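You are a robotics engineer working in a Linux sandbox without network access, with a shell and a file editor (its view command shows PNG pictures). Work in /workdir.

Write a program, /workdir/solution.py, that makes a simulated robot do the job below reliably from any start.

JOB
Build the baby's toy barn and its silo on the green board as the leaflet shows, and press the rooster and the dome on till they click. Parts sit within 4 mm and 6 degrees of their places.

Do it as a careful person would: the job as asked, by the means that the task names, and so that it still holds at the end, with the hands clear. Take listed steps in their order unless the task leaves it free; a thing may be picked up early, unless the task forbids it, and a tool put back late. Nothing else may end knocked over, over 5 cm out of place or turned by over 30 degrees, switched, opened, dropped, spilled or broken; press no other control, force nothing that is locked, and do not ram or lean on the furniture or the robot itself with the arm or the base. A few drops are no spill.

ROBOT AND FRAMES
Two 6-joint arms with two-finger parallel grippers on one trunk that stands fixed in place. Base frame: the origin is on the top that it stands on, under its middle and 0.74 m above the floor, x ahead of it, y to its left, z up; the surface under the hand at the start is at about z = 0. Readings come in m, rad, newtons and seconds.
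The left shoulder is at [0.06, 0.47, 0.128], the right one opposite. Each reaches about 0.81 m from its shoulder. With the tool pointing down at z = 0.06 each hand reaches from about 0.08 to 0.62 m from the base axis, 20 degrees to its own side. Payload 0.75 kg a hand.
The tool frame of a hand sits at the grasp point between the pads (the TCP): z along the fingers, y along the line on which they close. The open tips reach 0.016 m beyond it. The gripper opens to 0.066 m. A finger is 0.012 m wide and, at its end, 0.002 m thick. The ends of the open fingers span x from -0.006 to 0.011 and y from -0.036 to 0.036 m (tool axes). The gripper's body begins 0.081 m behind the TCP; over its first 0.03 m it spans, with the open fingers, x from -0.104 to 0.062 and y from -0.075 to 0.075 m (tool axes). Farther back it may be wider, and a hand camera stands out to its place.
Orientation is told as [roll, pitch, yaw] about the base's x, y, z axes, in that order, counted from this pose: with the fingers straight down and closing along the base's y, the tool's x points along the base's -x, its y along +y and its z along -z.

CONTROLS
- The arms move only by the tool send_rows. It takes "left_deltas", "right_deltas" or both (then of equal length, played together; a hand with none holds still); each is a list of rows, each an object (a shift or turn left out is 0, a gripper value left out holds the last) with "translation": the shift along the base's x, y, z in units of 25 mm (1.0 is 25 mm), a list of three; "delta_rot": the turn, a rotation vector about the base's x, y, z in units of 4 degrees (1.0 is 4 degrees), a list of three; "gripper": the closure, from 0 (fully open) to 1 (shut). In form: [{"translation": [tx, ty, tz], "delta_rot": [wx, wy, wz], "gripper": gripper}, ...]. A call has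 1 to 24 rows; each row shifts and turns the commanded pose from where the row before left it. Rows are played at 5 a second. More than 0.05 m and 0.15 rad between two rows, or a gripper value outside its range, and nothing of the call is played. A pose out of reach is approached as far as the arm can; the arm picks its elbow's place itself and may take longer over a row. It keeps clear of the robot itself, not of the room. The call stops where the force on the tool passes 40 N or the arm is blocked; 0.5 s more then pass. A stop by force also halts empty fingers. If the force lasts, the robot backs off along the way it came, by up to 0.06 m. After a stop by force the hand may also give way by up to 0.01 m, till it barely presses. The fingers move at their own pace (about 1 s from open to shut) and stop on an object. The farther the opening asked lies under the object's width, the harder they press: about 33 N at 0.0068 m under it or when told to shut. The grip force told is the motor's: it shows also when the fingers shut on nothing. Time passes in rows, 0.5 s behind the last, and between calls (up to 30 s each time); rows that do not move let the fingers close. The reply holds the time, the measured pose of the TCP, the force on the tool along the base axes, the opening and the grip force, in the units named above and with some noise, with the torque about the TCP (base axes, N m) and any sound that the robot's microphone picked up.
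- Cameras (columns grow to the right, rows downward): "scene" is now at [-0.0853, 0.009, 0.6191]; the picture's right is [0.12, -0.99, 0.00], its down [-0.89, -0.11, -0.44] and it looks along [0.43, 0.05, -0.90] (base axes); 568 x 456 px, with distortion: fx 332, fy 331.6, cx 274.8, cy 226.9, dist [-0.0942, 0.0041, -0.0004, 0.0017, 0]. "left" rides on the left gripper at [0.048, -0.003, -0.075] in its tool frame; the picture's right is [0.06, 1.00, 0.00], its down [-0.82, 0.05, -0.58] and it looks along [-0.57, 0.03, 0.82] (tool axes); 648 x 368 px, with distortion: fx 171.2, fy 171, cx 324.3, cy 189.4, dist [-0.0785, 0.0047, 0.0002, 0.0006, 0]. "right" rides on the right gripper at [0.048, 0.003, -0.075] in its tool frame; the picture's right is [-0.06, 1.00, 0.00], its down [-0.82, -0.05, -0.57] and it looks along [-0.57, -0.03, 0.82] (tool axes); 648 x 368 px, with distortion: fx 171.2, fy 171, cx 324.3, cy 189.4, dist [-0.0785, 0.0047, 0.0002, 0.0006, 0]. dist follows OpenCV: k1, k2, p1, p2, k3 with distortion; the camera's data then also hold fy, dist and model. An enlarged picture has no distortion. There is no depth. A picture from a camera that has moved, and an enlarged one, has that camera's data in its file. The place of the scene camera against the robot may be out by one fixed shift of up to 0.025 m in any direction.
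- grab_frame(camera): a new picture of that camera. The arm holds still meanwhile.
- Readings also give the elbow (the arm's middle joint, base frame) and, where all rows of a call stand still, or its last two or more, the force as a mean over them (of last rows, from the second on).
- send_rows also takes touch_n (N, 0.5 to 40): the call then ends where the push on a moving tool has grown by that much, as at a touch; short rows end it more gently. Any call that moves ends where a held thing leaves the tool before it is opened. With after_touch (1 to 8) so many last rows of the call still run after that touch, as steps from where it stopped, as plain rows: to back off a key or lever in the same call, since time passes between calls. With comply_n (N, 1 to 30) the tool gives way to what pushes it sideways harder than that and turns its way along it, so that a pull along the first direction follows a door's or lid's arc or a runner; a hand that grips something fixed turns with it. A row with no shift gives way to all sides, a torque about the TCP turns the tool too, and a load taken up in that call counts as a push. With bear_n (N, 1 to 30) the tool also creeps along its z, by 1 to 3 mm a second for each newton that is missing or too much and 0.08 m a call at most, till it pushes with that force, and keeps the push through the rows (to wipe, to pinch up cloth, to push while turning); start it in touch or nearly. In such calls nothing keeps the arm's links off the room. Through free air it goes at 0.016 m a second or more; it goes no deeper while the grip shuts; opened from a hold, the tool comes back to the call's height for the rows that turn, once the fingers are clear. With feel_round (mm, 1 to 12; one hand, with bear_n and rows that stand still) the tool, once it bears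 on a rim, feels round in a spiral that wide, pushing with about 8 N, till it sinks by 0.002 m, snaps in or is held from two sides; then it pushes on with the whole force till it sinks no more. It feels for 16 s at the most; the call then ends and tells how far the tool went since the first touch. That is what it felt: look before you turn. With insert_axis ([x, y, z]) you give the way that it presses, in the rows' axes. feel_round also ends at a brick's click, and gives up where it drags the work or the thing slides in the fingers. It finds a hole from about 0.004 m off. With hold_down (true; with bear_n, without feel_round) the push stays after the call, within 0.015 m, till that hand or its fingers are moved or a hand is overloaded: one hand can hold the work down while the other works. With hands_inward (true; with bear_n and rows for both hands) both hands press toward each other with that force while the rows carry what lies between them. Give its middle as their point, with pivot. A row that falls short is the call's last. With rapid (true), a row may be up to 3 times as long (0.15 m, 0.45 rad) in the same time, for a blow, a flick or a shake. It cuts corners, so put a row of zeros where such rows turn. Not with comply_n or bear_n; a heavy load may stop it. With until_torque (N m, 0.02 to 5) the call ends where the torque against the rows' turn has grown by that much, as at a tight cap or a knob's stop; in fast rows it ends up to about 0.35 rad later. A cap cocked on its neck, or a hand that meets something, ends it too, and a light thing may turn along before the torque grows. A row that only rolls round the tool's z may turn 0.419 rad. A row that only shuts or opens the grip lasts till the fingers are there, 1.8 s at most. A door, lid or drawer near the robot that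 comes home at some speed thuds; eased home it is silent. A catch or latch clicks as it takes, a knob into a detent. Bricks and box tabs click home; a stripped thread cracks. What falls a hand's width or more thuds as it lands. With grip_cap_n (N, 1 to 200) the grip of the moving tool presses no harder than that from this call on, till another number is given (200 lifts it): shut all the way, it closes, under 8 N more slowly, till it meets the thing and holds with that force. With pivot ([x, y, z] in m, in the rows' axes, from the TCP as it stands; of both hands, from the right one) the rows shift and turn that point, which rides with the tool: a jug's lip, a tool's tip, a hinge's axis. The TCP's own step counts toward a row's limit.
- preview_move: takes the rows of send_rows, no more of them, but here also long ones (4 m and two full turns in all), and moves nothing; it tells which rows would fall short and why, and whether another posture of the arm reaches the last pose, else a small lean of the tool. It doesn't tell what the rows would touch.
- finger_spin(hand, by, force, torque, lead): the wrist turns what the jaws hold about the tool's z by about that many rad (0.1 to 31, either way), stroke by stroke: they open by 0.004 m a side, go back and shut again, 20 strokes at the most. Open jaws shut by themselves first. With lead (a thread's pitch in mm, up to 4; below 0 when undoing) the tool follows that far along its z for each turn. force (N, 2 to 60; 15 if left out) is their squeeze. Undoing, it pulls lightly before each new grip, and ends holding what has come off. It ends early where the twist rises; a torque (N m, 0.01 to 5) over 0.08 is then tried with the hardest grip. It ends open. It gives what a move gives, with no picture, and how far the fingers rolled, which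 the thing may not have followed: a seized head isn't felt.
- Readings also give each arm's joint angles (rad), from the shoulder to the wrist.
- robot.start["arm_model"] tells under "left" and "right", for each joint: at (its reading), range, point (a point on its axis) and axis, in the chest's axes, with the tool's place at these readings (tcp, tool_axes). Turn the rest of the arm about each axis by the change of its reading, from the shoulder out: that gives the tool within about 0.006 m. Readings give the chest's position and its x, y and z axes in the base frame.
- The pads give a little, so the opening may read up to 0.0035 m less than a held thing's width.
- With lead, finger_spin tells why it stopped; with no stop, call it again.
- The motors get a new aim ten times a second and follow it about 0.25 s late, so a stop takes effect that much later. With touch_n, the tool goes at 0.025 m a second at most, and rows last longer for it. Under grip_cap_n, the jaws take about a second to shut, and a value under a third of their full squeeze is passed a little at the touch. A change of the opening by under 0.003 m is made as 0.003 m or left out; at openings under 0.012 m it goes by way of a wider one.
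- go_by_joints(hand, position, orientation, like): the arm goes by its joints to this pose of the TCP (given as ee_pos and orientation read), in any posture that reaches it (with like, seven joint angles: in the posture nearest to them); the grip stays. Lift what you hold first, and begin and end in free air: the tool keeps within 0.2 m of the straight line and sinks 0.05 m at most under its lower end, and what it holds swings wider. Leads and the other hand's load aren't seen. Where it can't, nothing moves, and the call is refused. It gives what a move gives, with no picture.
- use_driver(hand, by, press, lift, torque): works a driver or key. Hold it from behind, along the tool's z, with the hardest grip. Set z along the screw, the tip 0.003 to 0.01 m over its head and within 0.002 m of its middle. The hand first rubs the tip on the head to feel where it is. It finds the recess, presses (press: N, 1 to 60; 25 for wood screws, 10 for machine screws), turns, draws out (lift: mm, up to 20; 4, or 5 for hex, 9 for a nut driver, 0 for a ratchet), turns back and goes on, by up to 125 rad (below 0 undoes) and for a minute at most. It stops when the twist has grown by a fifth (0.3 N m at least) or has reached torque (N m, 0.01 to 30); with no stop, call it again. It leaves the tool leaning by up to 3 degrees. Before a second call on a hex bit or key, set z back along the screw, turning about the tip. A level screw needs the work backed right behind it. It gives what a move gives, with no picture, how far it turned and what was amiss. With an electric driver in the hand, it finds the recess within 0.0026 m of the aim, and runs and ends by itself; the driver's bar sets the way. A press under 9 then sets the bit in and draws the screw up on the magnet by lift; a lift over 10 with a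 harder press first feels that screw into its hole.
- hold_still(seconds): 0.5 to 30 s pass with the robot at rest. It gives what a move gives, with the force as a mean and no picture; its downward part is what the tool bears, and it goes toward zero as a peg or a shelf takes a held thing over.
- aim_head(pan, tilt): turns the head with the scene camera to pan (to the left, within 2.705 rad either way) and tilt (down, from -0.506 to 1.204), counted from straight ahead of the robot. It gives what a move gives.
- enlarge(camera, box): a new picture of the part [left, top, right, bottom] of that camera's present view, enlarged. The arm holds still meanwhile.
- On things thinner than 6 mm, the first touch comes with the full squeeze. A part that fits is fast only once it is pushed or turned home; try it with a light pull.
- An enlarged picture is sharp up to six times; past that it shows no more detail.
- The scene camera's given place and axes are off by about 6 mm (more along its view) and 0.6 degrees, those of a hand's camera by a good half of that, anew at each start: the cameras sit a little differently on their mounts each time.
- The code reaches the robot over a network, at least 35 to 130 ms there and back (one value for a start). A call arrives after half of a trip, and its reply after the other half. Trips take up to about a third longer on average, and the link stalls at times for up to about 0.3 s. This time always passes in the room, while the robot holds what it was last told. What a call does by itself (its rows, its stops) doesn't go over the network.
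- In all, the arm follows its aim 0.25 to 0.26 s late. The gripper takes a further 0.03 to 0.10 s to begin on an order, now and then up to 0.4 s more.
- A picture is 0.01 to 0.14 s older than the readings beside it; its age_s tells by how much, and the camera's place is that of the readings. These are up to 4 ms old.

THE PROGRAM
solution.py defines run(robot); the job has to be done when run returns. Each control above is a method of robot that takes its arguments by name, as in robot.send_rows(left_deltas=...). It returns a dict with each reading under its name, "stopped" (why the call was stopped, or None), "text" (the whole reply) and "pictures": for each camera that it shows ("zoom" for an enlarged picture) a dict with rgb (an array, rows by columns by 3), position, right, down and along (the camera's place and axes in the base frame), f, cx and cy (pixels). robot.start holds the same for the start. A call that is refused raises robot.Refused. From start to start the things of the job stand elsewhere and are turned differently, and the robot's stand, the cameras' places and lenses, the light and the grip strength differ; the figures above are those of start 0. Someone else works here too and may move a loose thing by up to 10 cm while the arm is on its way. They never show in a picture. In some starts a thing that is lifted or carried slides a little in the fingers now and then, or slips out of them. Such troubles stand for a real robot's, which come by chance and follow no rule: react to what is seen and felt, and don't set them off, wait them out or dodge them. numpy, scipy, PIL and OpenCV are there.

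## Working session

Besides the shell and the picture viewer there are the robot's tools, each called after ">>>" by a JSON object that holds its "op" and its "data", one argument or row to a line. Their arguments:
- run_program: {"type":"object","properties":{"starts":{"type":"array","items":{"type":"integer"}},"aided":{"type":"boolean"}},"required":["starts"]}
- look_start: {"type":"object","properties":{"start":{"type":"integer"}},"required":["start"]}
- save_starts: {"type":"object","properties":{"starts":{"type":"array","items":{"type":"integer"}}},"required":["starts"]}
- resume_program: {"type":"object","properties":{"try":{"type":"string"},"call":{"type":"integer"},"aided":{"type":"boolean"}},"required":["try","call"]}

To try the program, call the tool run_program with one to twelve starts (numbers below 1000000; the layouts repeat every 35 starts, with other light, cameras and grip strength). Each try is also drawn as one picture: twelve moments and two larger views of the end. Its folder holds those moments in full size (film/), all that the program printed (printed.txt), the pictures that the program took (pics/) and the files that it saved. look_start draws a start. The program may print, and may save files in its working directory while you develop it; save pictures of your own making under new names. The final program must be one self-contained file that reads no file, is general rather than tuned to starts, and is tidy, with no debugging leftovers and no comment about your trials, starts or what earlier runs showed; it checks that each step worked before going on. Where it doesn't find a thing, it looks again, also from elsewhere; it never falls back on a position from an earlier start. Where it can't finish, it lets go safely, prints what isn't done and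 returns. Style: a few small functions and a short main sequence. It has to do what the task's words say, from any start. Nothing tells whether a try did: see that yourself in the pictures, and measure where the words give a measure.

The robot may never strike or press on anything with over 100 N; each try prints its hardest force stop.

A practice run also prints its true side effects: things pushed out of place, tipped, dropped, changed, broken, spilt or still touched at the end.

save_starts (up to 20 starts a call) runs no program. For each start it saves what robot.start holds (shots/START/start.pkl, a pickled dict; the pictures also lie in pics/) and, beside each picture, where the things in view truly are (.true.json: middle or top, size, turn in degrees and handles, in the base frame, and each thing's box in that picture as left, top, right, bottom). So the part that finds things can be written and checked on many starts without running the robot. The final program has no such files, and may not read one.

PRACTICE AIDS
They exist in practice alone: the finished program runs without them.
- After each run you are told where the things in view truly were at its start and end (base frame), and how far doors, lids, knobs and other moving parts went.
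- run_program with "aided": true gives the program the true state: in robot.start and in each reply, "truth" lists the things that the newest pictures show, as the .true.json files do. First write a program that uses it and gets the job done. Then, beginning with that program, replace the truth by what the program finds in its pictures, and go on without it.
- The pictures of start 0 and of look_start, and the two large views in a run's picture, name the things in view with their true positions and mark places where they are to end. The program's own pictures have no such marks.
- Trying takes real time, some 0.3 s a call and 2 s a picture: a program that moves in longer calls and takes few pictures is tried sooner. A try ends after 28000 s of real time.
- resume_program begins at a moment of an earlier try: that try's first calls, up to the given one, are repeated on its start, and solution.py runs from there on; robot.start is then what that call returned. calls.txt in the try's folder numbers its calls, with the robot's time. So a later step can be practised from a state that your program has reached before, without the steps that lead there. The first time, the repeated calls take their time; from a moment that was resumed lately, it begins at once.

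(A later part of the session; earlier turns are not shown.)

>>> {"op": "run_program", "data": {
  "starts": [3],
  "aided": true
}}

```text
start 3: the program ran to its end; ended at 2 s after 12 calls; force stops 0; side effects: none; picture: runs/004_start3/film.png
truly, at the start (base frame, m): barn board middle [0.28, 0.119, 0.065], turned -37.0 degrees; window wall middle [0.463, 0.384, 0.05], turned -89.0 degrees; end wall middle [0.413, 0.383, 0.05], turned -89.0 degrees; end wall middle [0.363, 0.383, 0.05], turned -89.0 degrees; door wall middle [0.313, 0.382, 0.05], turned -89.0 degrees; corner post middle [0.217, 0.551, 0.055], turned -84.0 degrees; corner post middle [0.272, 0.557, 0.055], turned -84.0 degrees; corner post middle [0.328, 0.562, 0.055], turned -84.0 degrees; corner post middle [0.384, 0.568, 0.055], turned -84.0 degrees; barn roof middle [0.342, -0.163, 0.049], turned -162.0 degrees; silo drum middle [0.162, -0.254, 0.024], turned -175.0 degrees; silo drum middle [0.549, -0.244, 0.024], turned -9.0 degrees; rooster vane middle [0.143, -0.086, 0.006], turned -177.0 degrees; silo dome middle [0.301, -0.384, 0.017], turned -14.0 degrees; slotted stand middle [0.388, 0.383, 0.011], turned -89.0 degrees; farm animals box middle [0.725, -0.37, 0.07], turned -97.0 degrees
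truly, at the end (base frame, m): barn board middle [0.28, 0.119, 0.065], turned -37.0 degrees; window wall middle [0.463, 0.384, 0.05], turned -89.0 degrees; end wall middle [0.413, 0.383, 0.05], turned -89.0 degrees; end wall middle [0.363, 0.383, 0.05], turned -89.0 degrees; door wall middle [0.313, 0.382, 0.05], turned -89.0 degrees; corner post middle [0.217, 0.551, 0.055], turned -84.0 degrees; corner post middle [0.272, 0.557, 0.055], turned -84.0 degrees; corner post middle [0.328, 0.562, 0.055], turned -84.0 degrees; corner post middle [0.384, 0.568, 0.055], turned -84.0 degrees; barn roof middle [0.342, -0.163, 0.049], turned -162.0 degrees; silo drum middle [0.162, -0.254, 0.024], turned -175.0 degrees; silo drum middle [0.549, -0.244, 0.024], turned -9.0 degrees; rooster vane middle [0.143, -0.086, 0.006], turned -177.0 degrees; silo dome middle [0.301, -0.384, 0.017], turned -14.0 degrees; slotted stand middle [0.388, 0.383, 0.011], turned -89.0 degrees; farm animals box middle [0.725, -0.37, 0.07], turned -97.0 degrees
ay([ 0.1606, -0.987 ,  0.    ]), 'down': array([-0.8055, -0.1311, -0.5779]), 'along': array([ 0.5704,  0.0928, -0.8161]), 'f': 1778.4, 'cx': -41.3, 'cy': 1042.4, 'age_s': 0.091}
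l3 (453, 568, 3) {'position': array([-0.071 ,  0.0145,  0.6328]), 'right': array([ 0.1606, -0.987 ,  0.    ]), 'down': array([-0.8055, -0.1311, -0.5779]), 'along': array([ 0.5704,  0.0928, -0.8161]), 'f': 1867.5, 'cx': 479.3, 'cy': 737.7, 'age_s': 0.074}
l4 (453, 568, 3) {'position': array([-0.071 ,  0.0145,  0.6328]), 'right': array([ 0.1606, -0.987 ,  0.    ]), 'down': array([-0.8055, -0.1311, -0.5779]), 'along': array([ 0.5704,  0.0928, -0.8161]), 'f': 1869.7, 'cx': -24.4, 'cy': 710.5, 'age_s': 0.071}
posts (453, 568, 3) {'position': array([-0.071 ,  0.0145,  0.6328]), 'right': array([ 0.1606, -0.987 ,  0.    ]), 'down': array([-0.8055, -0.1311, -0.5779]), 'along': array([ 0.5704,  0.0928, -0.8161]), 'f': 1196.6, 'cx': 1043.9, 'cy': 290.3, 'age_s': 0.087}
walls (453, 568, 3) {'position': array([-0.071 ,  0.0145,  0.6328]), 'right': array([ 0.1606, -0.987 ,  0.    ]), 'down': array([-0.8055, -0.1311, -0.5779]), 'along': array([ 0.5704,  0.0928, -0.8161]), 'f': 1415.5, 'cx': 839.5, 'cy': 375.0, 'age_s': 0.071}
board (453, 568, 3) {'position': array([-0.071 ,  0.0145,  0.6328]), 'right': array([ 0.1606, -0.987 ,  0.    ]), 'down': array([-0.8055, -0.1311, -0.5779]), 'along': array([ 0.5704,  0.0928, -0.8161]), 'f': 1009.6, 'cx': 375.2, 'cy': 125.5, 'age_s': 0.077}
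roof (453, 568, 3) {'position': array([-0.071 ,  0.0145,  0.6328]), 'right': array([ 0.1606, -0.987 ,  0.    ]), 'down': array([-0.8055, -0.1311, -0.5779]), 'along': array([ 0.5704,  0.0928, -0.8161]), 'f': 1438.3, 'cx': -188.9, 'cy': 137.0, 'age_s': 0.084}
rooster (453, 568, 3) {'position': array([-0.071 ,  0.0145,  0.6328]), 'right': array([ 0.1606, -0.987 ,  0.    ]), 'down': array([-0.8055, -0.1311, -0.5779]), 'along': array([ 0.5704,  0.0928, -0.8161]), 'f': 3270.1, 'cx': -375.4, 'cy': -851.8, 'age_s': 0.09}
drum (453, 568, 3) {'position': array([-0.071 ,  0.0145,  0.6328]), 'right': array([ 0.1606, -0.987 ,  0.    ]), 'down': array([-0.8055, -0.1311, -0.5779]), 'along': array([ 0.5704,  0.0928, -0.8161]), 'f': 2567.8, 'cx': -983.3, 'cy': -599.2, 'age_s': 0.063}
dome (453, 568, 3) {'position': array([-0.071 ,  0.0145,  0.6328]), 'right': array([ 0.1606, -0.987 ,  0.    ]), 'down': array([-0.8055, -0.1311, -0.5779]), 'along': array([ 0.5704,  0.0928, -0.8161]), 'f': 2805.2, 'cx': -1563.7, 'cy': -233.3, 'age_s': 0.07}
```

```bash
cd /workdir/runs/004_start3; ls -R . | head -60; cat calls.txt; head -c 3000 printed.txt; python3 -c "
import cv2,numpy as np
L=[cv2.imread(f'z_{n}.png') for n in ['l1','l2','l3','l4']]
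s=np.vstack([np.hstack(L[:2]),np.hstack(L[2:])]); cv2.imwrite('/workdir/view/leaf.png',cv2.resize(s,None,fx=1.6,fy=1.6,interpolation=cv2.INTER_CUBIC))
L=[cv2.imread(f'z_{n}.png') for n in ['posts','walls','board','roof','rooster','drum']]
s=np.vstack([np.hstack(L[:3]),np.hstack(L[3:])]); cv2.imwrite('/workdir/view/parts.png',s)
"
```

```text
.:
calls.txt
film
film.png
pics
printed.txt
solution.py
z_board.png
z_dome.png
z_drum.png
z_l1.png
z_l2.png
z_l3.png
z_l4.png
z_leaflet.png
z_posts.png
z_roof.png
z_rooster.png
z_walls.png

./film:
00_0s.png
01_0s.png
02_0s.png
03_0s.png
04_0s.png
05_0s.png
06_2s.png
07_2s.png
08_2s.png
09_2s.png
10_2s.png
11_2s.png

./pics:
000_left.json
000_left.png
000_right.json
000_right.png
000_scene.json
000_scene.png
001_zoom.json
001_zoom.png
002_zoom.json
002_zoom.png
003_zoom.json
003_zoom.png
004_zoom.json
004_zoom.png
005_zoom.json
005_zoom.png
006_zoom.json
006_zoom.png
007_zoom.json
007_zoom.png
008_zoom.json
008_zoom.png
009_zoom.json
009_zoom.png
010_zoom.json
1 0.1 s enlarge
2 0.2 s enlarge
3 0.4 s enlarge
4 0.5 s enlarge
5 0.7 s enlarge
6 0.8 s enlarge
7 1.0 s enlarge
8 1.1 s enlarge
9 1.2 s enlarge
10 1.4 s enlarge
11 1.5 s enlarge
12 1.7 s enlarge
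leaflet (453, 568, 3) {'position': array([-0.071 ,  0.0145,  0.6328]), 'right': array([ 0.1606, -0.987 ,  0.    ]), 'down': array([-0.8055, -0.1311, -0.5779]), 'along': array([ 0.5704,  0.0928, -0.8161]), 'f': 944.8, 'cx': 247.7, 'cy': 569.3, 'age_s': 0.068}
2.77 times; it has an f, cx and cy of its own
[{'name': 'barn board', 'centre': [0.28, 0.119, 0.065], 'size': [0.29, 0.16, 0.13], 'yaw': -37.0, 'tilt': 0, 'foot_top_z': [0.0, 0.13]}, {'name': 'window wall', 'centre': [0.463, 0.384, 0.05], 'size': [0.129, 0.006, 0.084], 'yaw': -89.0, 'tilt': 0, 'foot_top_z': [0.008, 0.092]}, {'name': 'end wall', 'centre': [0.413, 0.383, 0.05], 'size': [0.085, 0.006, 0.084], 'yaw': -89.0, 'tilt': 0, 'foot_top_z': [0.008, 0.092]}, {'name': 'end wall', 'centre': [0.363, 0.383, 0.05], 'size': [0.085, 0.006, 0.084], 'yaw': -89.0, 'tilt': 0, 'foot_top_z': [0.008, 0.092]}, {'name': 'door wall', 'centre': [0.313, 0.382, 0.05], 'size': [0.129, 0.006, 0.084], 'yaw': -89.0, 'tilt': 0, 'foot_top_z': [0.008, 0.092]}, {'name': 'corner post', 'centre': [0.217, 0.551, 0.055], 'size': [0.02, 0.02, 0.099], 'yaw': -84.0, 'tilt': 0, 'foot_top_z': [0.005, 0.104]}, {'name': 'corner post', 'centre': [0.272, 0.557, 0.055], 'size': [0.02, 0.02, 0.099], 'yaw': -84.0, 'tilt': 0, 'foot_top_z': [0.005, 0.104]}, {'name': 'corner post', 'centre': [0.328, 0.562, 0.055], 'size': [0.02, 0.02, 0.099], 'yaw': -84.0, 'tilt': 0, 'foot_top_z': [0.005, 0.104]}, {'name': 'corner post', 'centre': [0.384, 0.568, 0.055], 'size': [0.02, 0.02, 0.099], 'yaw': -84.0, 'tilt': 0, 'foot_top_z': [0.005, 0.104]}, {'name': 'barn roof', 'centre': [0.342, -0.163, 0.049], 'size': [0.174, 0.13, 0.097], 'yaw': -162.0, 'tilt': 0, 'foot_top_z': [0.0, 0.097]}, {'name': 'silo drum', 'centre': [0.162, -0.254, 0.024], 'size': [0.05, 0.05, 0.048], 'yaw':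 -175.0, 'tilt': 0, 'foot_top_z': [0.0, 0.048]}, {'name': 'silo drum', 'centre': [0.549, -0.244, 0.024], 'size': [0.05, 0.05, 0.048], 'yaw': -9.0, 'tilt': 0, 'foot_top_z': [0.0, 0.048]}, {'name': 'rooster vane', 'centre': [0.143, -0.086, 0.006], 'size': [0.044, 0.018, 0.052], 'yaw': -177.0, 'tilt': 100, 'foot_top_z': [-0.007, 0.02]}, {'name': 'silo dome', 'centre': [0.301, -0.384, 0.017], 'size': [0.052, 0.052, 0.034], 'yaw': -14.0, 'tilt': 0, 'foot_top_z': [0.0, 0.034]}, {'name': 'slotted stand', 'centre': [0.388, 0.383, 0.011], 'size': [0.14, 0.194, 0.022], 'yaw': -89.0, 'tilt': 0, 'foot_top_z': [0.0, 0.022]}, {'name': 'farm animals box', 'centre': [0.725, -0.37, 0.07], 'size': [0.2, 0.09, 0.14], 'yaw': -97.0, 'tilt': 0, 'foot_top_z': [0.0, 0.14]}]
l1 (453, 568, 3) {'position': array([-0.071 ,  0.0145,  0.6328]), 'right': array([ 0.1606, -0.987 ,  0.    ]), 'down': array([-0.8055, -0.1311, -0.5779]), 'along': array([ 0.5703,  0.0928, -0.8161]), 'f': 1786.3, 'cx': 474.9, 'cy': 1045.0, 'age_s': 0.065}
l2 (453, 568, 3) {'position': array([-0.071 ,  0.0145,  0.6328]), 'right': array([ 0.1606, -0.987 ,  0.    ]), 'down': array([-0.8055, -0.1311, -0.5779]), 'along': array([ 0.570
```

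View /workdir/view/leaf.png

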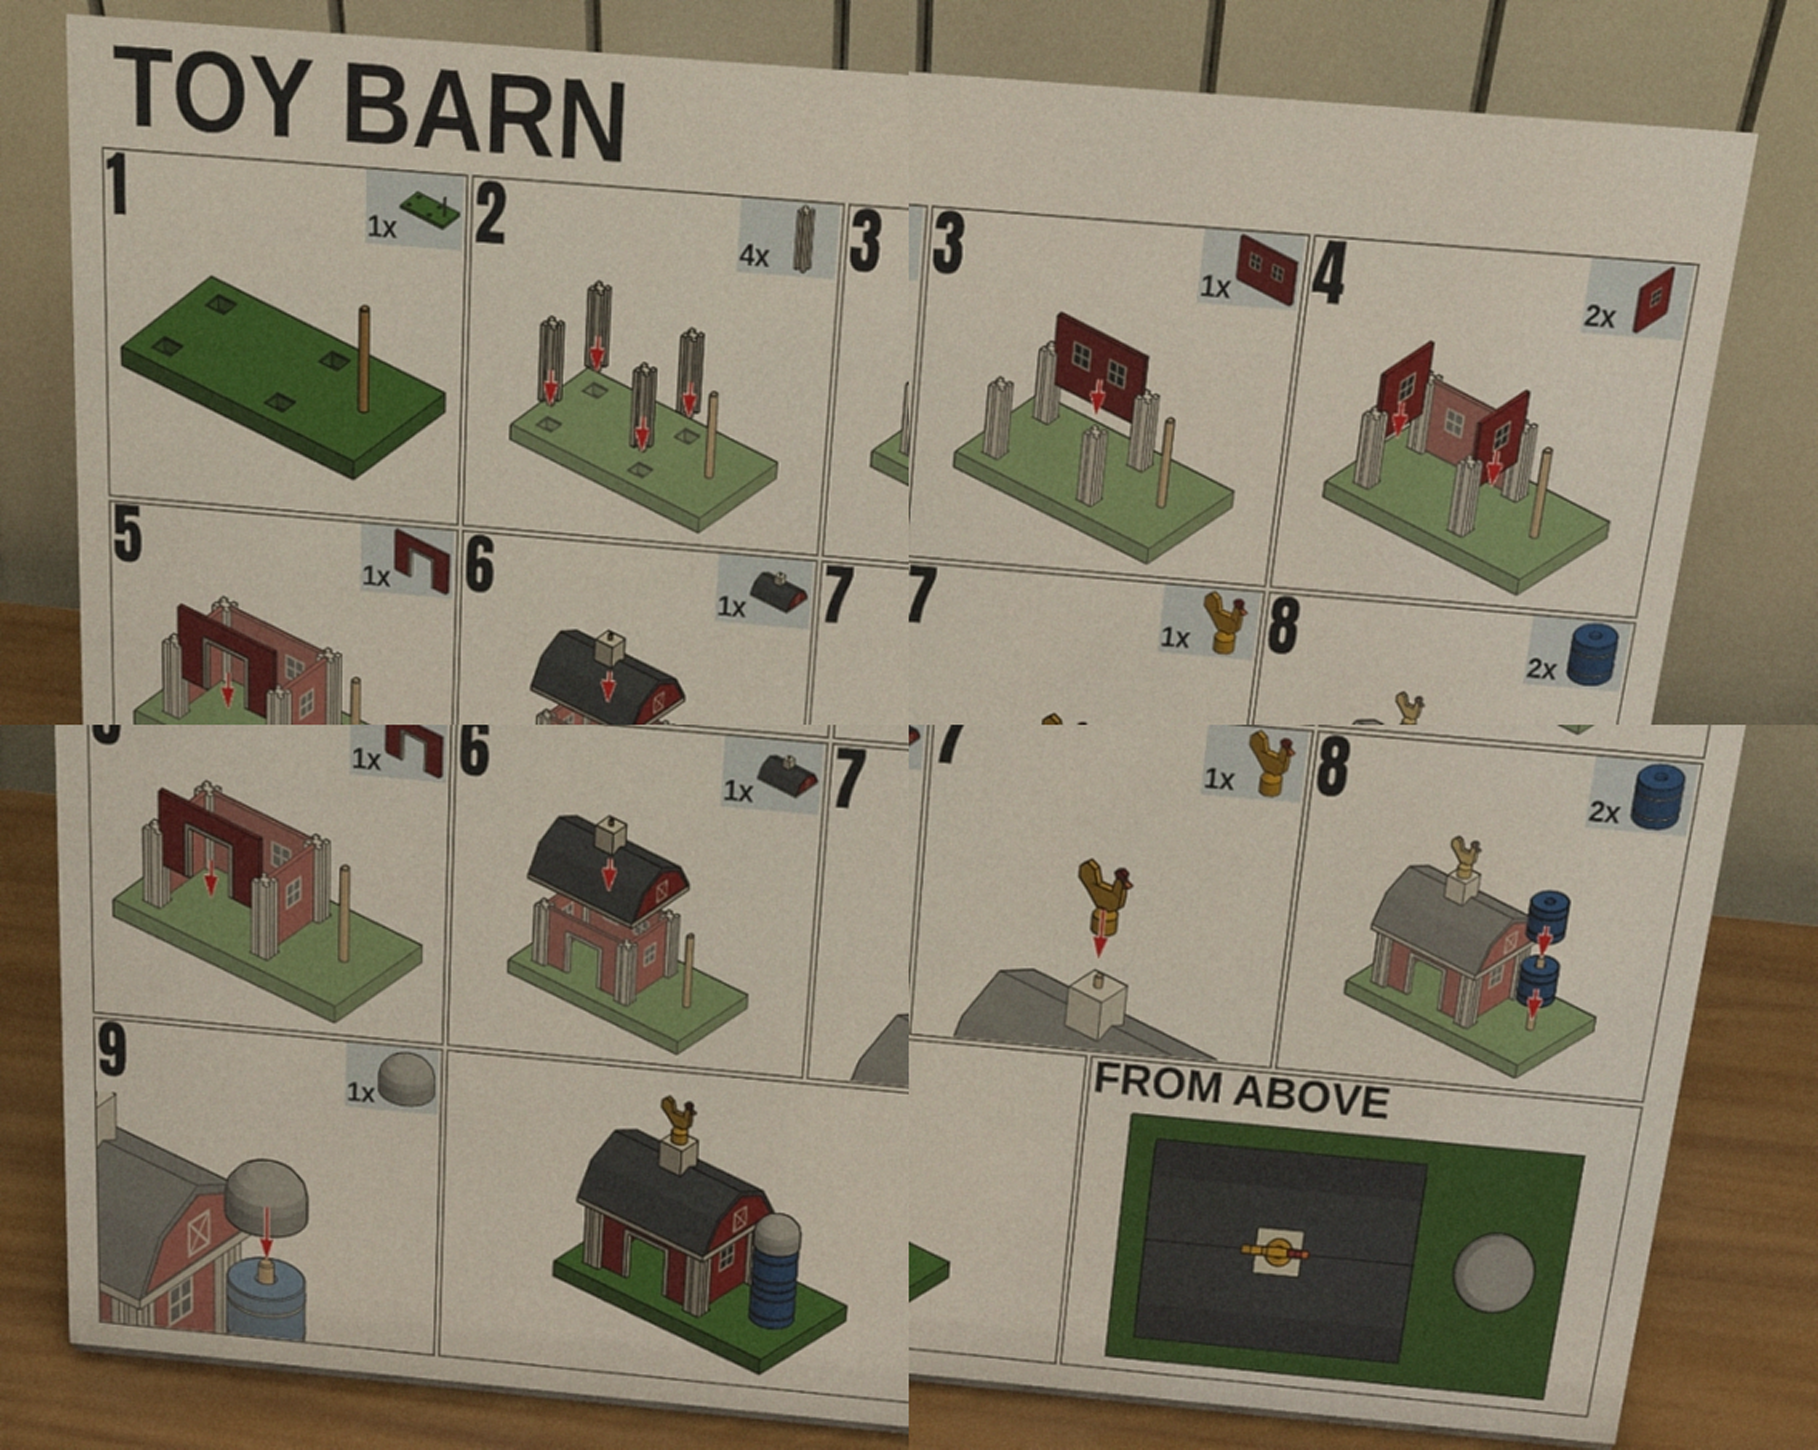

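View /workdir/view/parts.png

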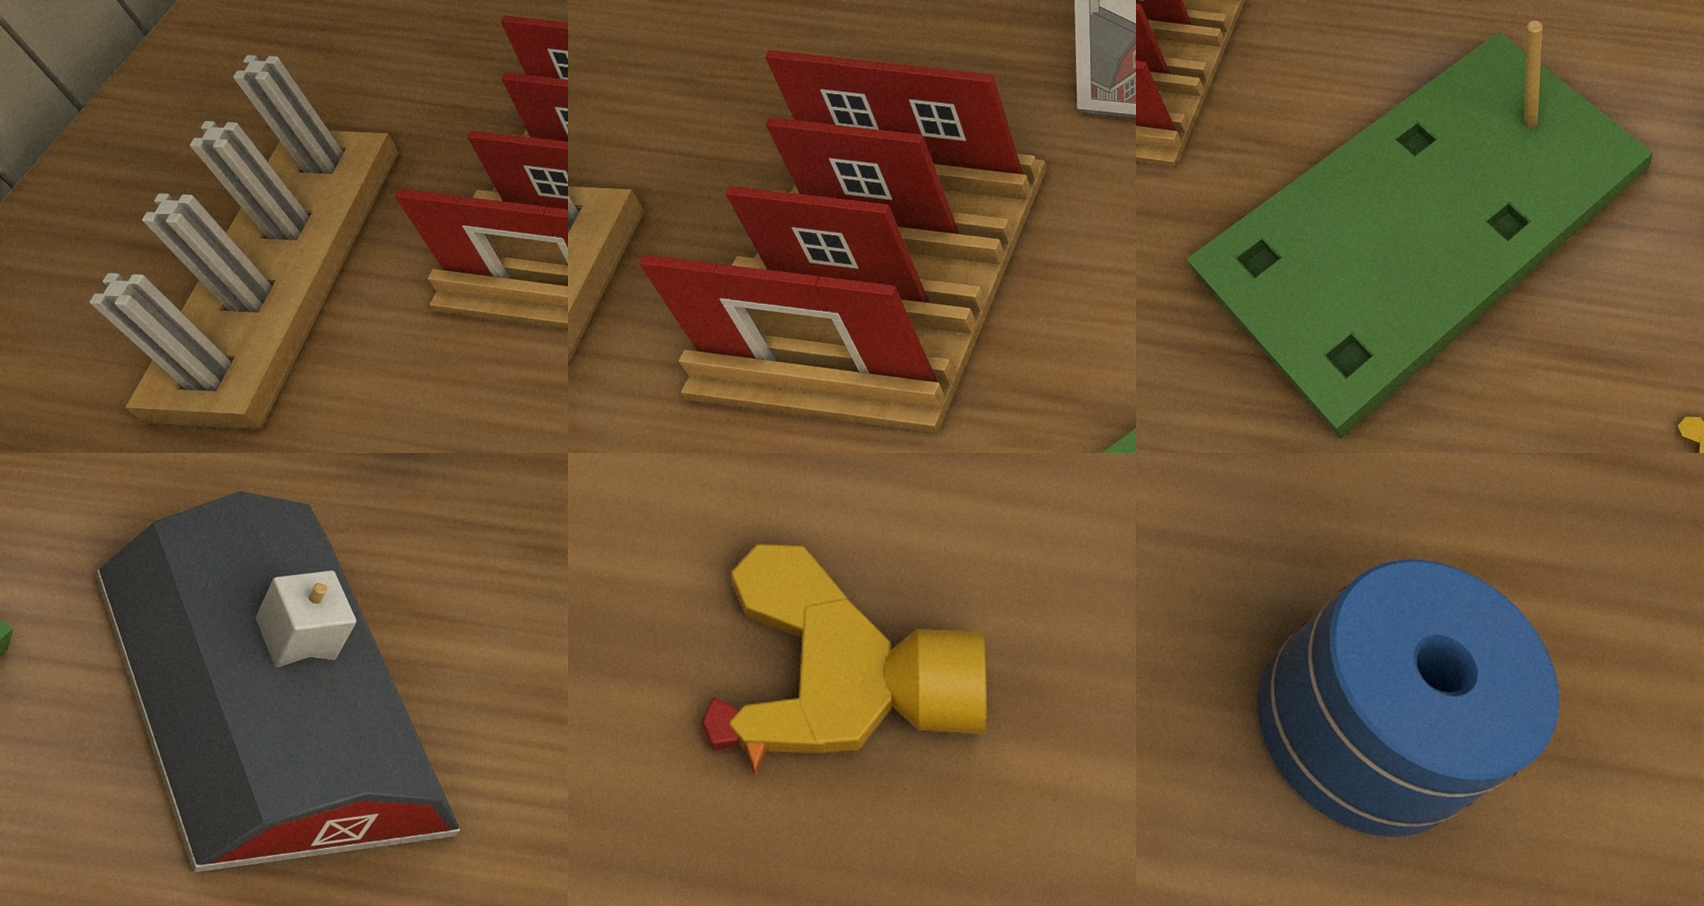

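View /workdir/runs/004_start3/film.png

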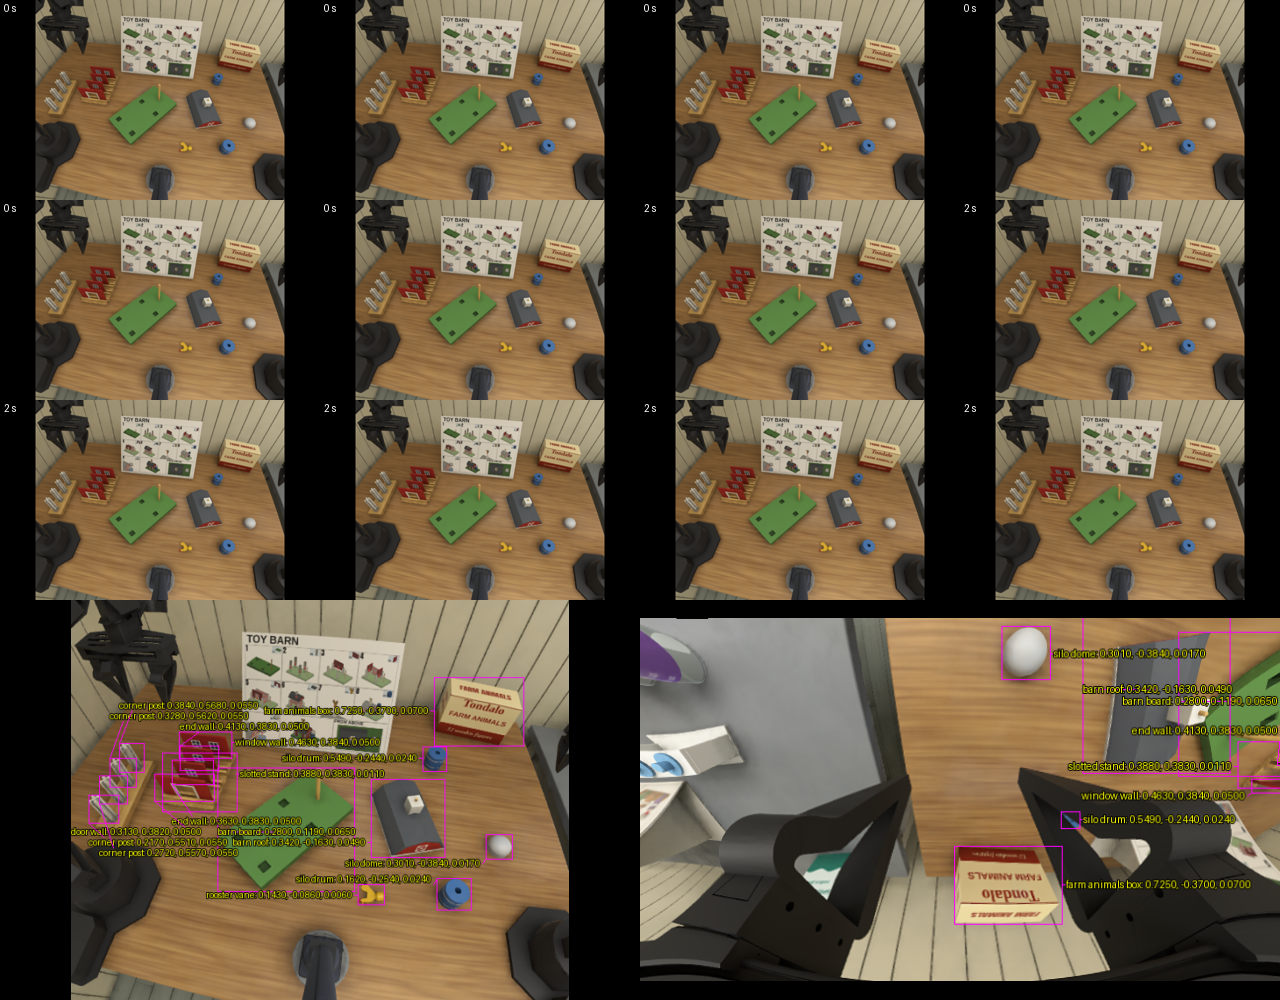

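```bash
cd /workdir
cat > solution.py <<'E'
import numpy as np, cv2, pickle, time
from scipy.spatial.transform import Rotation as Rot
R0=np.diag([-1.,1,-1])
def pose(r,h): return np.array(r[h+'_ee_pos']), Rot.from_euler('xyz',r[h+'_orientation']).as_matrix()@R0
def run(robot):
    np.set_printoptions(precision=4,suppress=True,linewidth=200)
    log=[]
    cmd={h:pose(robot.start,h) for h in ('left','right')}
    def mv(h,p,R=None,tag='',extra=0,**kw):
        p0,Ra=cmd[h]; R=Ra if R is None else R; p=np.array(p,float)
        w=Rot.from_matrix(R@Ra.T).as_rotvec()
        n=int(max(1,np.ceil(np.linalg.norm(p-p0)/0.03),np.ceil(np.linalg.norm(w)/0.12)))
        rows=[{'translation':((p-p0)/n/0.025).tolist(),'delta_rot':(np.degrees(w)/n/4).tolist()}]*n+[{}]*extra
        t=time.time()
        r=robot.send_rows(**{h+'_deltas':rows},**kw)
        cmd[h]=(p,R)
        q,Q=pose(r,h)
        print(tag,'t',r['t'],'real %.2f'%(time.time()-t),'err mm',(q-p)*1000,'deg',np.degrees(Rot.from_matrix(Q@R.T).as_rotvec()).round(2),'F',r[h+'_contact_force'],r['stopped'],list(r.get('pictures',{})))
        return r
    def shot(name,cam,box=None):
        t=time.time()
        r=robot.enlarge(camera=cam,box=box) if box else robot.grab_frame(camera=cam)
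        p=r['pictures']['zoom' if box else cam]
        print(name,'real %.2f'%(time.time()-t),p['rgb'].shape,p['f'],p['cx'],p['cy'],[k for k in r])
        log.append((name,cam,dict(p),{k:v for k,v in r.items() if k!='pictures'}))
        cv2.imwrite(f'z_{name}.png',p['rgb'][...,::-1])
    r=mv('left',[0.3,0.3,0.25],R0,'a')
    print(r['text']); print({k:v for k,v in r.items() if k not in('pictures','text','truth')})
    r=mv('left',[0.27,0.14,0.2],R0,'b')
    r=robot.hold_still(seconds=1); print(pose(r,'left')[0]); print(r['text'])
    shot('full','left')
    shot('z2','left',[162,0,486,184])
    shot('z2b','left',[162,90,486,274])
    shot('sc','scene')
    p=np.array([0.27,0.14,0.2])
    for ax in range(3):
        for s in [1,1,1,1,1,-1,-1,-1,-1,-1,-1,-1,1,1]:
            p=p.copy(); p[ax]+=s*0.001
            mv('left',p,None,f'ax{ax} {s:+d}')
    mv('left',[0.27,0.14,0.15],None,'down')
    mv('left',[0.27,0.14,0.15],None,'stay',extra=5)
    mv('left',[0.27,0.14,0.2],None,'up')
    mv('left',[0.27,0.14,0.2],None,'stay',extra=5)
    r=robot.preview_move(left_deltas=[{'translation':[0,-20,0]}]); print(r)
    r=robot.send_rows(left_deltas=[{'gripper':1}]); print(r['text'])
    shot('shut','left',[162,90,486,274])
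    pickle.dump(log,open('log.pkl','wb'))
E
```

```text
(no output)
```

>>> {"op": "run_program", "data": {
  "starts": [3],
  "aided": true
}}

```text
start 3: the program ran to its end; ended at 48 s after 56 calls; force stops 0; side effects: none; picture: runs/005_start3/film.png
truly, at the start (base frame, m): barn board middle [0.28, 0.119, 0.065], turned -37.0 degrees; window wall middle [0.463, 0.384, 0.05], turned -89.0 degrees; end wall middle [0.413, 0.383, 0.05], turned -89.0 degrees; end wall middle [0.363, 0.383, 0.05], turned -89.0 degrees; door wall middle [0.313, 0.382, 0.05], turned -89.0 degrees; corner post middle [0.217, 0.551, 0.055], turned -84.0 degrees; corner post middle [0.272, 0.557, 0.055], turned -84.0 degrees; corner post middle [0.328, 0.562, 0.055], turned -84.0 degrees; corner post middle [0.384, 0.568, 0.055], turned -84.0 degrees; barn roof middle [0.342, -0.163, 0.049], turned -162.0 degrees; silo drum middle [0.162, -0.254, 0.024], turned -175.0 degrees; silo drum middle [0.549, -0.244, 0.024], turned -9.0 degrees; rooster vane middle [0.143, -0.086, 0.006], turned -177.0 degrees; silo dome middle [0.301, -0.384, 0.017], turned -14.0 degrees; slotted stand middle [0.388, 0.383, 0.011], turned -89.0 degrees; farm animals box middle [0.725, -0.37, 0.07], turned -97.0 degrees
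truly, at the end (base frame, m): barn board middle [0.28, 0.119, 0.065], turned -37.0 degrees; window wall middle [0.463, 0.384, 0.05], turned -89.0 degrees; end wall middle [0.413, 0.383, 0.05], turned -89.0 degrees; end wall middle [0.363, 0.383, 0.05], turned -89.0 degrees; door wall middle [0.313, 0.382, 0.05], turned -89.0 degrees; corner post middle [0.217, 0.551, 0.055], turned -84.0 degrees; corner post middle [0.272, 0.557, 0.055], turned -84.0 degrees; corner post middle [0.328, 0.562, 0.055], turned -84.0 degrees; corner post middle [0.384, 0.568, 0.055], turned -84.0 degrees; barn roof middle [0.342, -0.163, 0.049], turned -162.0 degrees; silo drum middle [0.162, -0.254, 0.024], turned -175.0 degrees; silo drum middle [0.549, -0.244, 0.024], turned -9.0 degrees; rooster vane middle [0.143, -0.086, 0.006], turned -177.0 degrees; silo dome middle [0.301, -0.384, 0.017], turned -14.0 degrees; slotted stand middle [0.388, 0.383, 0.011], turned -89.0 degrees; farm animals box middle [0.725, -0.37, 0.07], turned -97.0 degrees
w': -84.0, 'tilt': 0, 'foot_top_z': [0.005, 0.104]}, {'name': 'corner post', 'centre': [0.272, 0.557, 0.055], 'size': [0.02, 0.02, 0.099], 'yaw': -84.0, 'tilt': 0, 'foot_top_z': [0.005, 0.104]}, {'name': 'corner post', 'centre': [0.328, 0.562, 0.055], 'size': [0.02, 0.02, 0.099], 'yaw': -84.0, 'tilt': 0, 'foot_top_z': [0.005, 0.104]}, {'name': 'corner post', 'centre': [0.384, 0.568, 0.055], 'size': [0.02, 0.02, 0.099], 'yaw': -84.0, 'tilt': 0, 'foot_top_z': [0.005, 0.104]}, {'name': 'barn roof', 'centre': [0.342, -0.163, 0.049], 'size': [0.174, 0.13, 0.097], 'yaw': -162.0, 'tilt': 0, 'foot_top_z': [0.0, 0.097]}, {'name': 'silo drum', 'centre': [0.162, -0.254, 0.024], 'size': [0.05, 0.05, 0.048], 'yaw': -175.0, 'tilt': 0, 'foot_top_z': [0.0,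 0.048]}, {'name': 'silo drum', 'centre': [0.549, -0.244, 0.024], 'size': [0.05, 0.05, 0.048], 'yaw': -9.0, 'tilt': 0, 'foot_top_z': [0.0, 0.048]}, {'name': 'rooster vane', 'centre': [0.143, -0.086, 0.006], 'size': [0.044, 0.018, 0.052], 'yaw': -177.0, 'tilt': 100, 'foot_top_z': [-0.007, 0.02]}, {'name': 'silo dome', 'centre': [0.301, -0.384, 0.017], 'size': [0.052, 0.052, 0.034], 'yaw': -14.0, 'tilt': 0, 'foot_top_z': [0.0, 0.034]}, {'name': 'slotted stand', 'centre': [0.388, 0.383, 0.011], 'size': [0.14, 0.194, 0.022], 'yaw': -89.0, 'tilt': 0, 'foot_top_z': [0.0, 0.022]}, {'name': 'farm animals box', 'centre': [0.725, -0.37, 0.07], 'size': [0.2, 0.09, 0.14], 'yaw': -97.0, 'tilt': 0, 'foot_top_z': [0.0, 0.14]}], 'pictures': {}}
t: 47.6
left_ee_pos: [0.2687, 0.1412, 0.1914]
left_orientation: [0.021, 0.009, 0.002]
left_contact_force: [-0.1, -1.0, 0.1]
left_mean force: [-0.85, 0.75, -1.98]
left_ft_torque: [0.14, 0.07, 0.02]
left_width: 0.0
left_grip_force: 24.0
left_joint angles: [1.007, 0.12, 0.0, 1.543, -0.003, 1.501, 1.009]
left_elbow: [0.1113, 0.39, 0.4191]
right_ee_pos: [0.3963, -0.4705, 0.2047]
right_orientation: [-0.002, 0.007, -0.004]
right_contact_force: [-0.3, 0.1, 0.0]
right_mean force: [0.04, 0.03, -0.04]
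right_ft_torque: [0.01, -0.02, 0.02]
right_width: 0.0659
right_grip_force: 0.1
right_joint angles: [-0.002, -0.068, 0.0, 1.728, 0.0, 1.489, 0.002]
right_elbow: [0.099, -0.4699, 0.431]
left joints allow a turn about the tool's z of: [4.014, -1.92]
chest position: [-0.0, 0.0, 0.1283]
chest axes: [[1.0, 0.0, 0.0], [0.0, 1.0, 0.0], [0.0, 0.0, 1.0]]
head pan, tilt: [0.161, 0.955]
shut real 0.66 (372, 648, 3) 304.3 325.7 201.9 ['stopped', 'text', '1.78 times; it has an f, cx and cy of its own', 'truth', 'pictures']
```

```bash
cd /workdir/runs/005_start3; cut -c1-260 printed.txt | head -100 | grep -v "^right_\|^chest\|^head"; python3 -c "
import cv2,numpy as np
L=[cv2.resize(cv2.imread(f'z_{n}.png'),(648,372)) for n in ['full','z2','z2b','shut']]
s=np.vstack([np.hstack(L[:2]),np.hstack(L[2:])]); cv2.imwrite('/workdir/view/a.png',s)"
```

```text
a t 1.4 real 0.72 err mm [-1.4  1.6  5.5] deg [-0.23 -0.57  0.23] F [1.1, -0.1, 2.8] None []
t: 1.4
left_ee_pos: [0.2986, 0.3016, 0.2555]
left_orientation: [-0.004, -0.01, 0.004]
left_contact_force: [1.1, -0.1, 2.8]
left_ft_torque: [0.11, 0.15, 0.0]
left_width: 0.0659
left_grip_force: 0.1
left_joint angles: [0.616, -0.225, 0.0, 1.724, -0.002, 1.632, 0.62]
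left_elbow: [0.0529, 0.475, 0.4339]
left joints allow a turn about the tool's z of: [3.665, -2.443]
{'stopped': None, 't': 1.4, 'left_ee_pos': [0.2986, 0.3016, 0.2555], 'left_orientation': [-0.004, -0.01, 0.004], 'left_contact_force': [1.1, -0.1, 2.8], 'left_ft_torque': [0.11, 0.15, 0.0], 'left_width': 0.0659, 'left_grip_force': 0.1, 'left_joint angles': [0.
b t 3.2 real 0.90 err mm [-3.8  6.3 -0.5] deg [ 0.69  0.11 -0.  ] F [-4.2, 5.7, -3.2] None []
[0.2661 0.1449 0.1996]
t: 4.8
left_ee_pos: [0.2661, 0.1449, 0.1996]
left_orientation: [0.011, 0.0, 0.0]
left_contact_force: [-2.7, 5.3, -1.1]
left_mean force: [-2.68, 5.16, -1.98]
left_ft_torque: [0.12, 0.1, -0.01]
left_width: 0.0659
left_grip_force: 0.1
left_joint angles: [1.009, 0.094, 0.0, 1.55, -0.003, 1.508, 1.009]
left_elbow: [0.107, 0.3959, 0.4211]
full real 0.54 (368, 648, 3) 171.2 324.3 189.4 ['stopped', 'text', 'taken', 'truth', 'pictures']
z2 real 0.40 (372, 648, 3) 268.1 326.5 380.4 ['stopped', 'text', '1.57 times; it has an f, cx and cy of its own', 'truth', 'pictures']
z2b real 0.48 (372, 648, 3) 304.3 325.7 201.9 ['stopped', 'text', '1.78 times; it has an f, cx and cy of its own', 'truth', 'pictures']
sc real 0.44 (456, 568, 3) 341.3 274.8 226.9 ['stopped', 'text', 'taken', 'truth', 'pictures']
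ax0 +1 t 6.3 real 0.47 err mm [-3.9  3.4 -0.7] deg [0.52 0.   0.  ] F [-3.6, 5.4, -1.7] None []
ax0 +1 t 7.2 real 0.41 err mm [-4.4  3.2 -0.8] deg [0.52 0.   0.  ] F [-2.4, 4.5, -0.1] None []
ax0 +1 t 8.0 real 0.42 err mm [-4.9  3.1 -1.2] deg [0.52 0.   0.  ] F [-3.2, 3.5, -2.7] None []
ax0 +1 t 8.8 real 0.42 err mm [-4.6  2.9 -1.3] deg [0.52 0.   0.  ] F [-3.3, 5.0, -3.2] None []
ax0 +1 t 9.6 real 0.43 err mm [-4.1  3.3 -1.5] deg [0.52 0.   0.  ] F [-3.8, 5.1, -2.4] None []
ax0 -1 t 10.4 real 0.63 err mm [-2.6  2.7 -1.7] deg [0.52 0.   0.  ] F [-2.8, 4.7, -2.8] None []
ax0 -1 t 11.3 real 0.45 err mm [-1.7  2.5 -1.6] deg [0.52 0.   0.  ] F [-1.9, 3.0, -0.4] None []
ax0 -1 t 12.1 real 0.46 err mm [-1.6  1.5 -1.6] deg [ 0.4  -0.11  0.  ] F [-1.3, 2.0, 0.2] None []
ax0 -1 t 12.9 real 0.46 err mm [-1.4  1.  -1.6] deg [ 0.4  -0.11  0.  ] F [-0.2, 2.0, 0.5] None []
ax0 -1 t 13.7 real 0.42 err mm [-0.7  0.8 -1.6] deg [ 0.4  -0.11  0.  ] F [1.8, -0.9, 0.9] None []
ax0 -1 t 14.6 real 0.47 err mm [ 0.   0.8 -1.6] deg [ 0.4  -0.11  0.  ] F [1.9, -1.1, 1.0] None []
ax0 -1 t 15.4 real 0.44 err mm [-0.2  0.1 -1.9] deg [ 0.4  -0.11  0.  ] F [0.3, -1.6, 1.6] None []
ax0 +1 t 16.2 real 0.43 err mm [-1.3  0.1 -2. ] deg [ 0.52 -0.11  0.  ] F [1.7, -1.6, 1.7] None []
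ax0 +1 t 17.0 real 0.62 err mm [-2.3  0.2 -2.1] deg [0.52 0.   0.  ] F [0.6, -1.5, -0.6] None []
ax1 +1 t 17.8 real 0.39 err mm [-2.3 -0.8 -2.2] deg [0.52 0.   0.  ] F [-0.3, 0.0, -0.3] None []
ax1 +1 t 18.7 real 0.39 err mm [-2.2 -1.7 -2.2] deg [0.52 0.   0.  ] F [0.4, -1.3, 1.0] None []
ax1 +1 t 19.5 real 0.39 err mm [-1.6 -1.5 -3.2] deg [ 0.69  0.06 -0.  ] F [2.1, -4.4, 2.6] None []
ax1 +1 t 20.3 real 0.42 err mm [-1.6 -1.6 -3.9] deg [ 0.8   0.11 -0.  ] F [2.0, -5.1, 3.3] None []
ax1 +1 t 21.1 real 0.39 err mm [-1.4 -2.2 -4.5] deg [ 0.8   0.23 -0.  ] F [2.0, -4.8, 2.2] None []
ax1 -1 t 22.0 real 0.47 err mm [-1.5 -1.1 -4.6] deg [ 0.8   0.23 -0.  ] F [2.0, -3.2, 0.5] None []
ax1 -1 t 22.8 real 0.65 err mm [-1.5 -0.  -4.6] deg [ 0.8   0.23 -0.  ] F [0.6, -2.6, 0.9] None []
ax1 -1 t 23.6 real 0.40 err mm [-1.5  1.  -4.6] deg [ 0.8   0.23 -0.  ] F [0.8, 0.3, -1.5] None []
ax1 -1 t 24.4 real 0.41 err mm [-1.5  1.9 -4.5] deg [ 0.8   0.23 -0.  ] F [0.2, 1.2, -1.1] None []
ax1 -1 t 25.2 real 0.42 err mm [-2.2  2.1 -4.3] deg [ 0.8   0.11 -0.  ] F [-0.1, 2.5, -1.8] None []
ax1 -1 t 26.1 real 0.44 err mm [-2.3  2.7 -3.9] deg [ 0.69  0.11 -0.  ] F [-3.0, 4.8, -3.5] None []
ax1 -1 t 26.9 real 0.41 err mm [-2.3  2.4 -2.5] deg [ 0.52 -0.11  0.  ] F [-3.3, 5.1, -2.9] None []
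ax1 +1 t 27.7 real 0.43 err mm [-2.3  1.2 -2.2] deg [ 0.4  -0.11  0.  ] F [-1.4, 1.5, -0.8] None []
ax1 +1 t 28.6 real 0.72 err mm [-2.2  0.2 -2.2] deg [ 0.4  -0.11  0.  ] F [-1.3, 1.1, -0.6] None []
ax2 +1 t 29.4 real 0.50 err mm [-2.2  0.1 -3.1] deg [ 0.4  -0.11  0.  ] F [-1.2, 3.2, -2.4] None []
ax2 +1 t 30.2 real 0.44 err mm [-2.3  0.3 -4. ] deg [0.52 0.   0.  ] F [-1.1, 2.4, -2.2] None []
ax2 +1 t 31.0 real 0.53 err mm [-2.3  0.3 -4.7] deg [0.52 0.   0.  ] F [-1.4, 1.6, -1.2] None []
ax2 +1 t 31.9 real 0.52 err mm [-2.7  0.9 -5.5] deg [ 0.69  0.11 -0.  ] F [-1.8, 2.4, -2.3] None []
ax2 +1 t 32.7 real 0.49 err mm [-3.   1.4 -6.1] deg [ 0.8   0.11 -0.  ] F [-2.2, 4.0, -3.4] None []
ax2 -1 t 33.5 real 0.50 err mm [-2.5  1.2 -4.6] deg [ 0.69  0.11 -0.  ] F [-3.2, 3.7, -3.4] None []
ax2 -1 t 34.3 real 0.73 err mm [-2.2  1.2 -3.4] deg [0.69 0.12 0.11] F [-1.0, 1.8, 0.0] None []
ax2 -1 t 35.2 real 0.49 err mm [-2.   1.1 -2.4] deg [0.69 0.12 0.11] F [-0.1, -0.9, 1.6] None []
ax2 -1 t 36.0 real 0.50 err mm [-1.9  0.6 -1.7] deg [0.52 0.   0.11] F [1.4, -1.8, 2.3] None []
ax2 -1 t 36.8 real 0.49 err mm [-1.5  0.1 -1. ] deg [ 0.34 -0.11  0.11] F [1.5, -3.0, 3.5] None []
ax2 -1 t 37.6 real 0.49 err mm [-1.4 -0.2 -0.8] deg [ 0.34 -0.23  0.12] F [0.9, -3.1, 3.6] None []
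ax2 -1 t 38.5 real 0.49 err mm [-1.6  0.3 -1.5] deg [ 0.4  -0.06  0.11] F [1.9, -3.4, 2.9] None []
ax2 +1 t 39.3 real 0.44 err mm [-1.7  0.5 -2.9] deg [ 0.4  -0.06  0.11] F [0.4, -0.9, 0.4] None []
ax2 +1 t 40.1 real 0.74 err mm [-1.7  0.5 -3.9] deg [ 0.4  -0.06  0.11] F [-0.4, 0.5, -0.2] None []
down t 41.1 real 0.63 err mm [-2.3  1.8  3.8] deg [-0.11 -0.4   0.11] F [0.0, -1.2, 2.2] None []
stay t 43.0 real 0.99 err mm [-2.5  1.9  2. ] deg [ 0.  -0.4  0. ] F [-0.4, 0.1, 2.9] None []
up t 44.1 real 0.60 err mm [ -2.1   1.2 -11.4] deg [1.32 0.4  0.11] F [-2.3, 2.7, -3.0] None []
stay t 45.9 real 0.93 err mm [ -1.7   1.  -10.1] deg [1.2  0.4  0.11] F [-1.8, 1.5, -2.5] None []
{'stopped': None, 'text': 'left hand would fall short: row 1 (row 1: the arm is stretched; short by 0.329 m and 0.0 rad; no clear posture reaches the last pose from here)', 'left hand would fall short': 'row 1 (row 1: the arm is stretched; short by 0.329 m and
t: 47.6
left_ee_pos: [0.2687, 0.1412, 0.1914]
```

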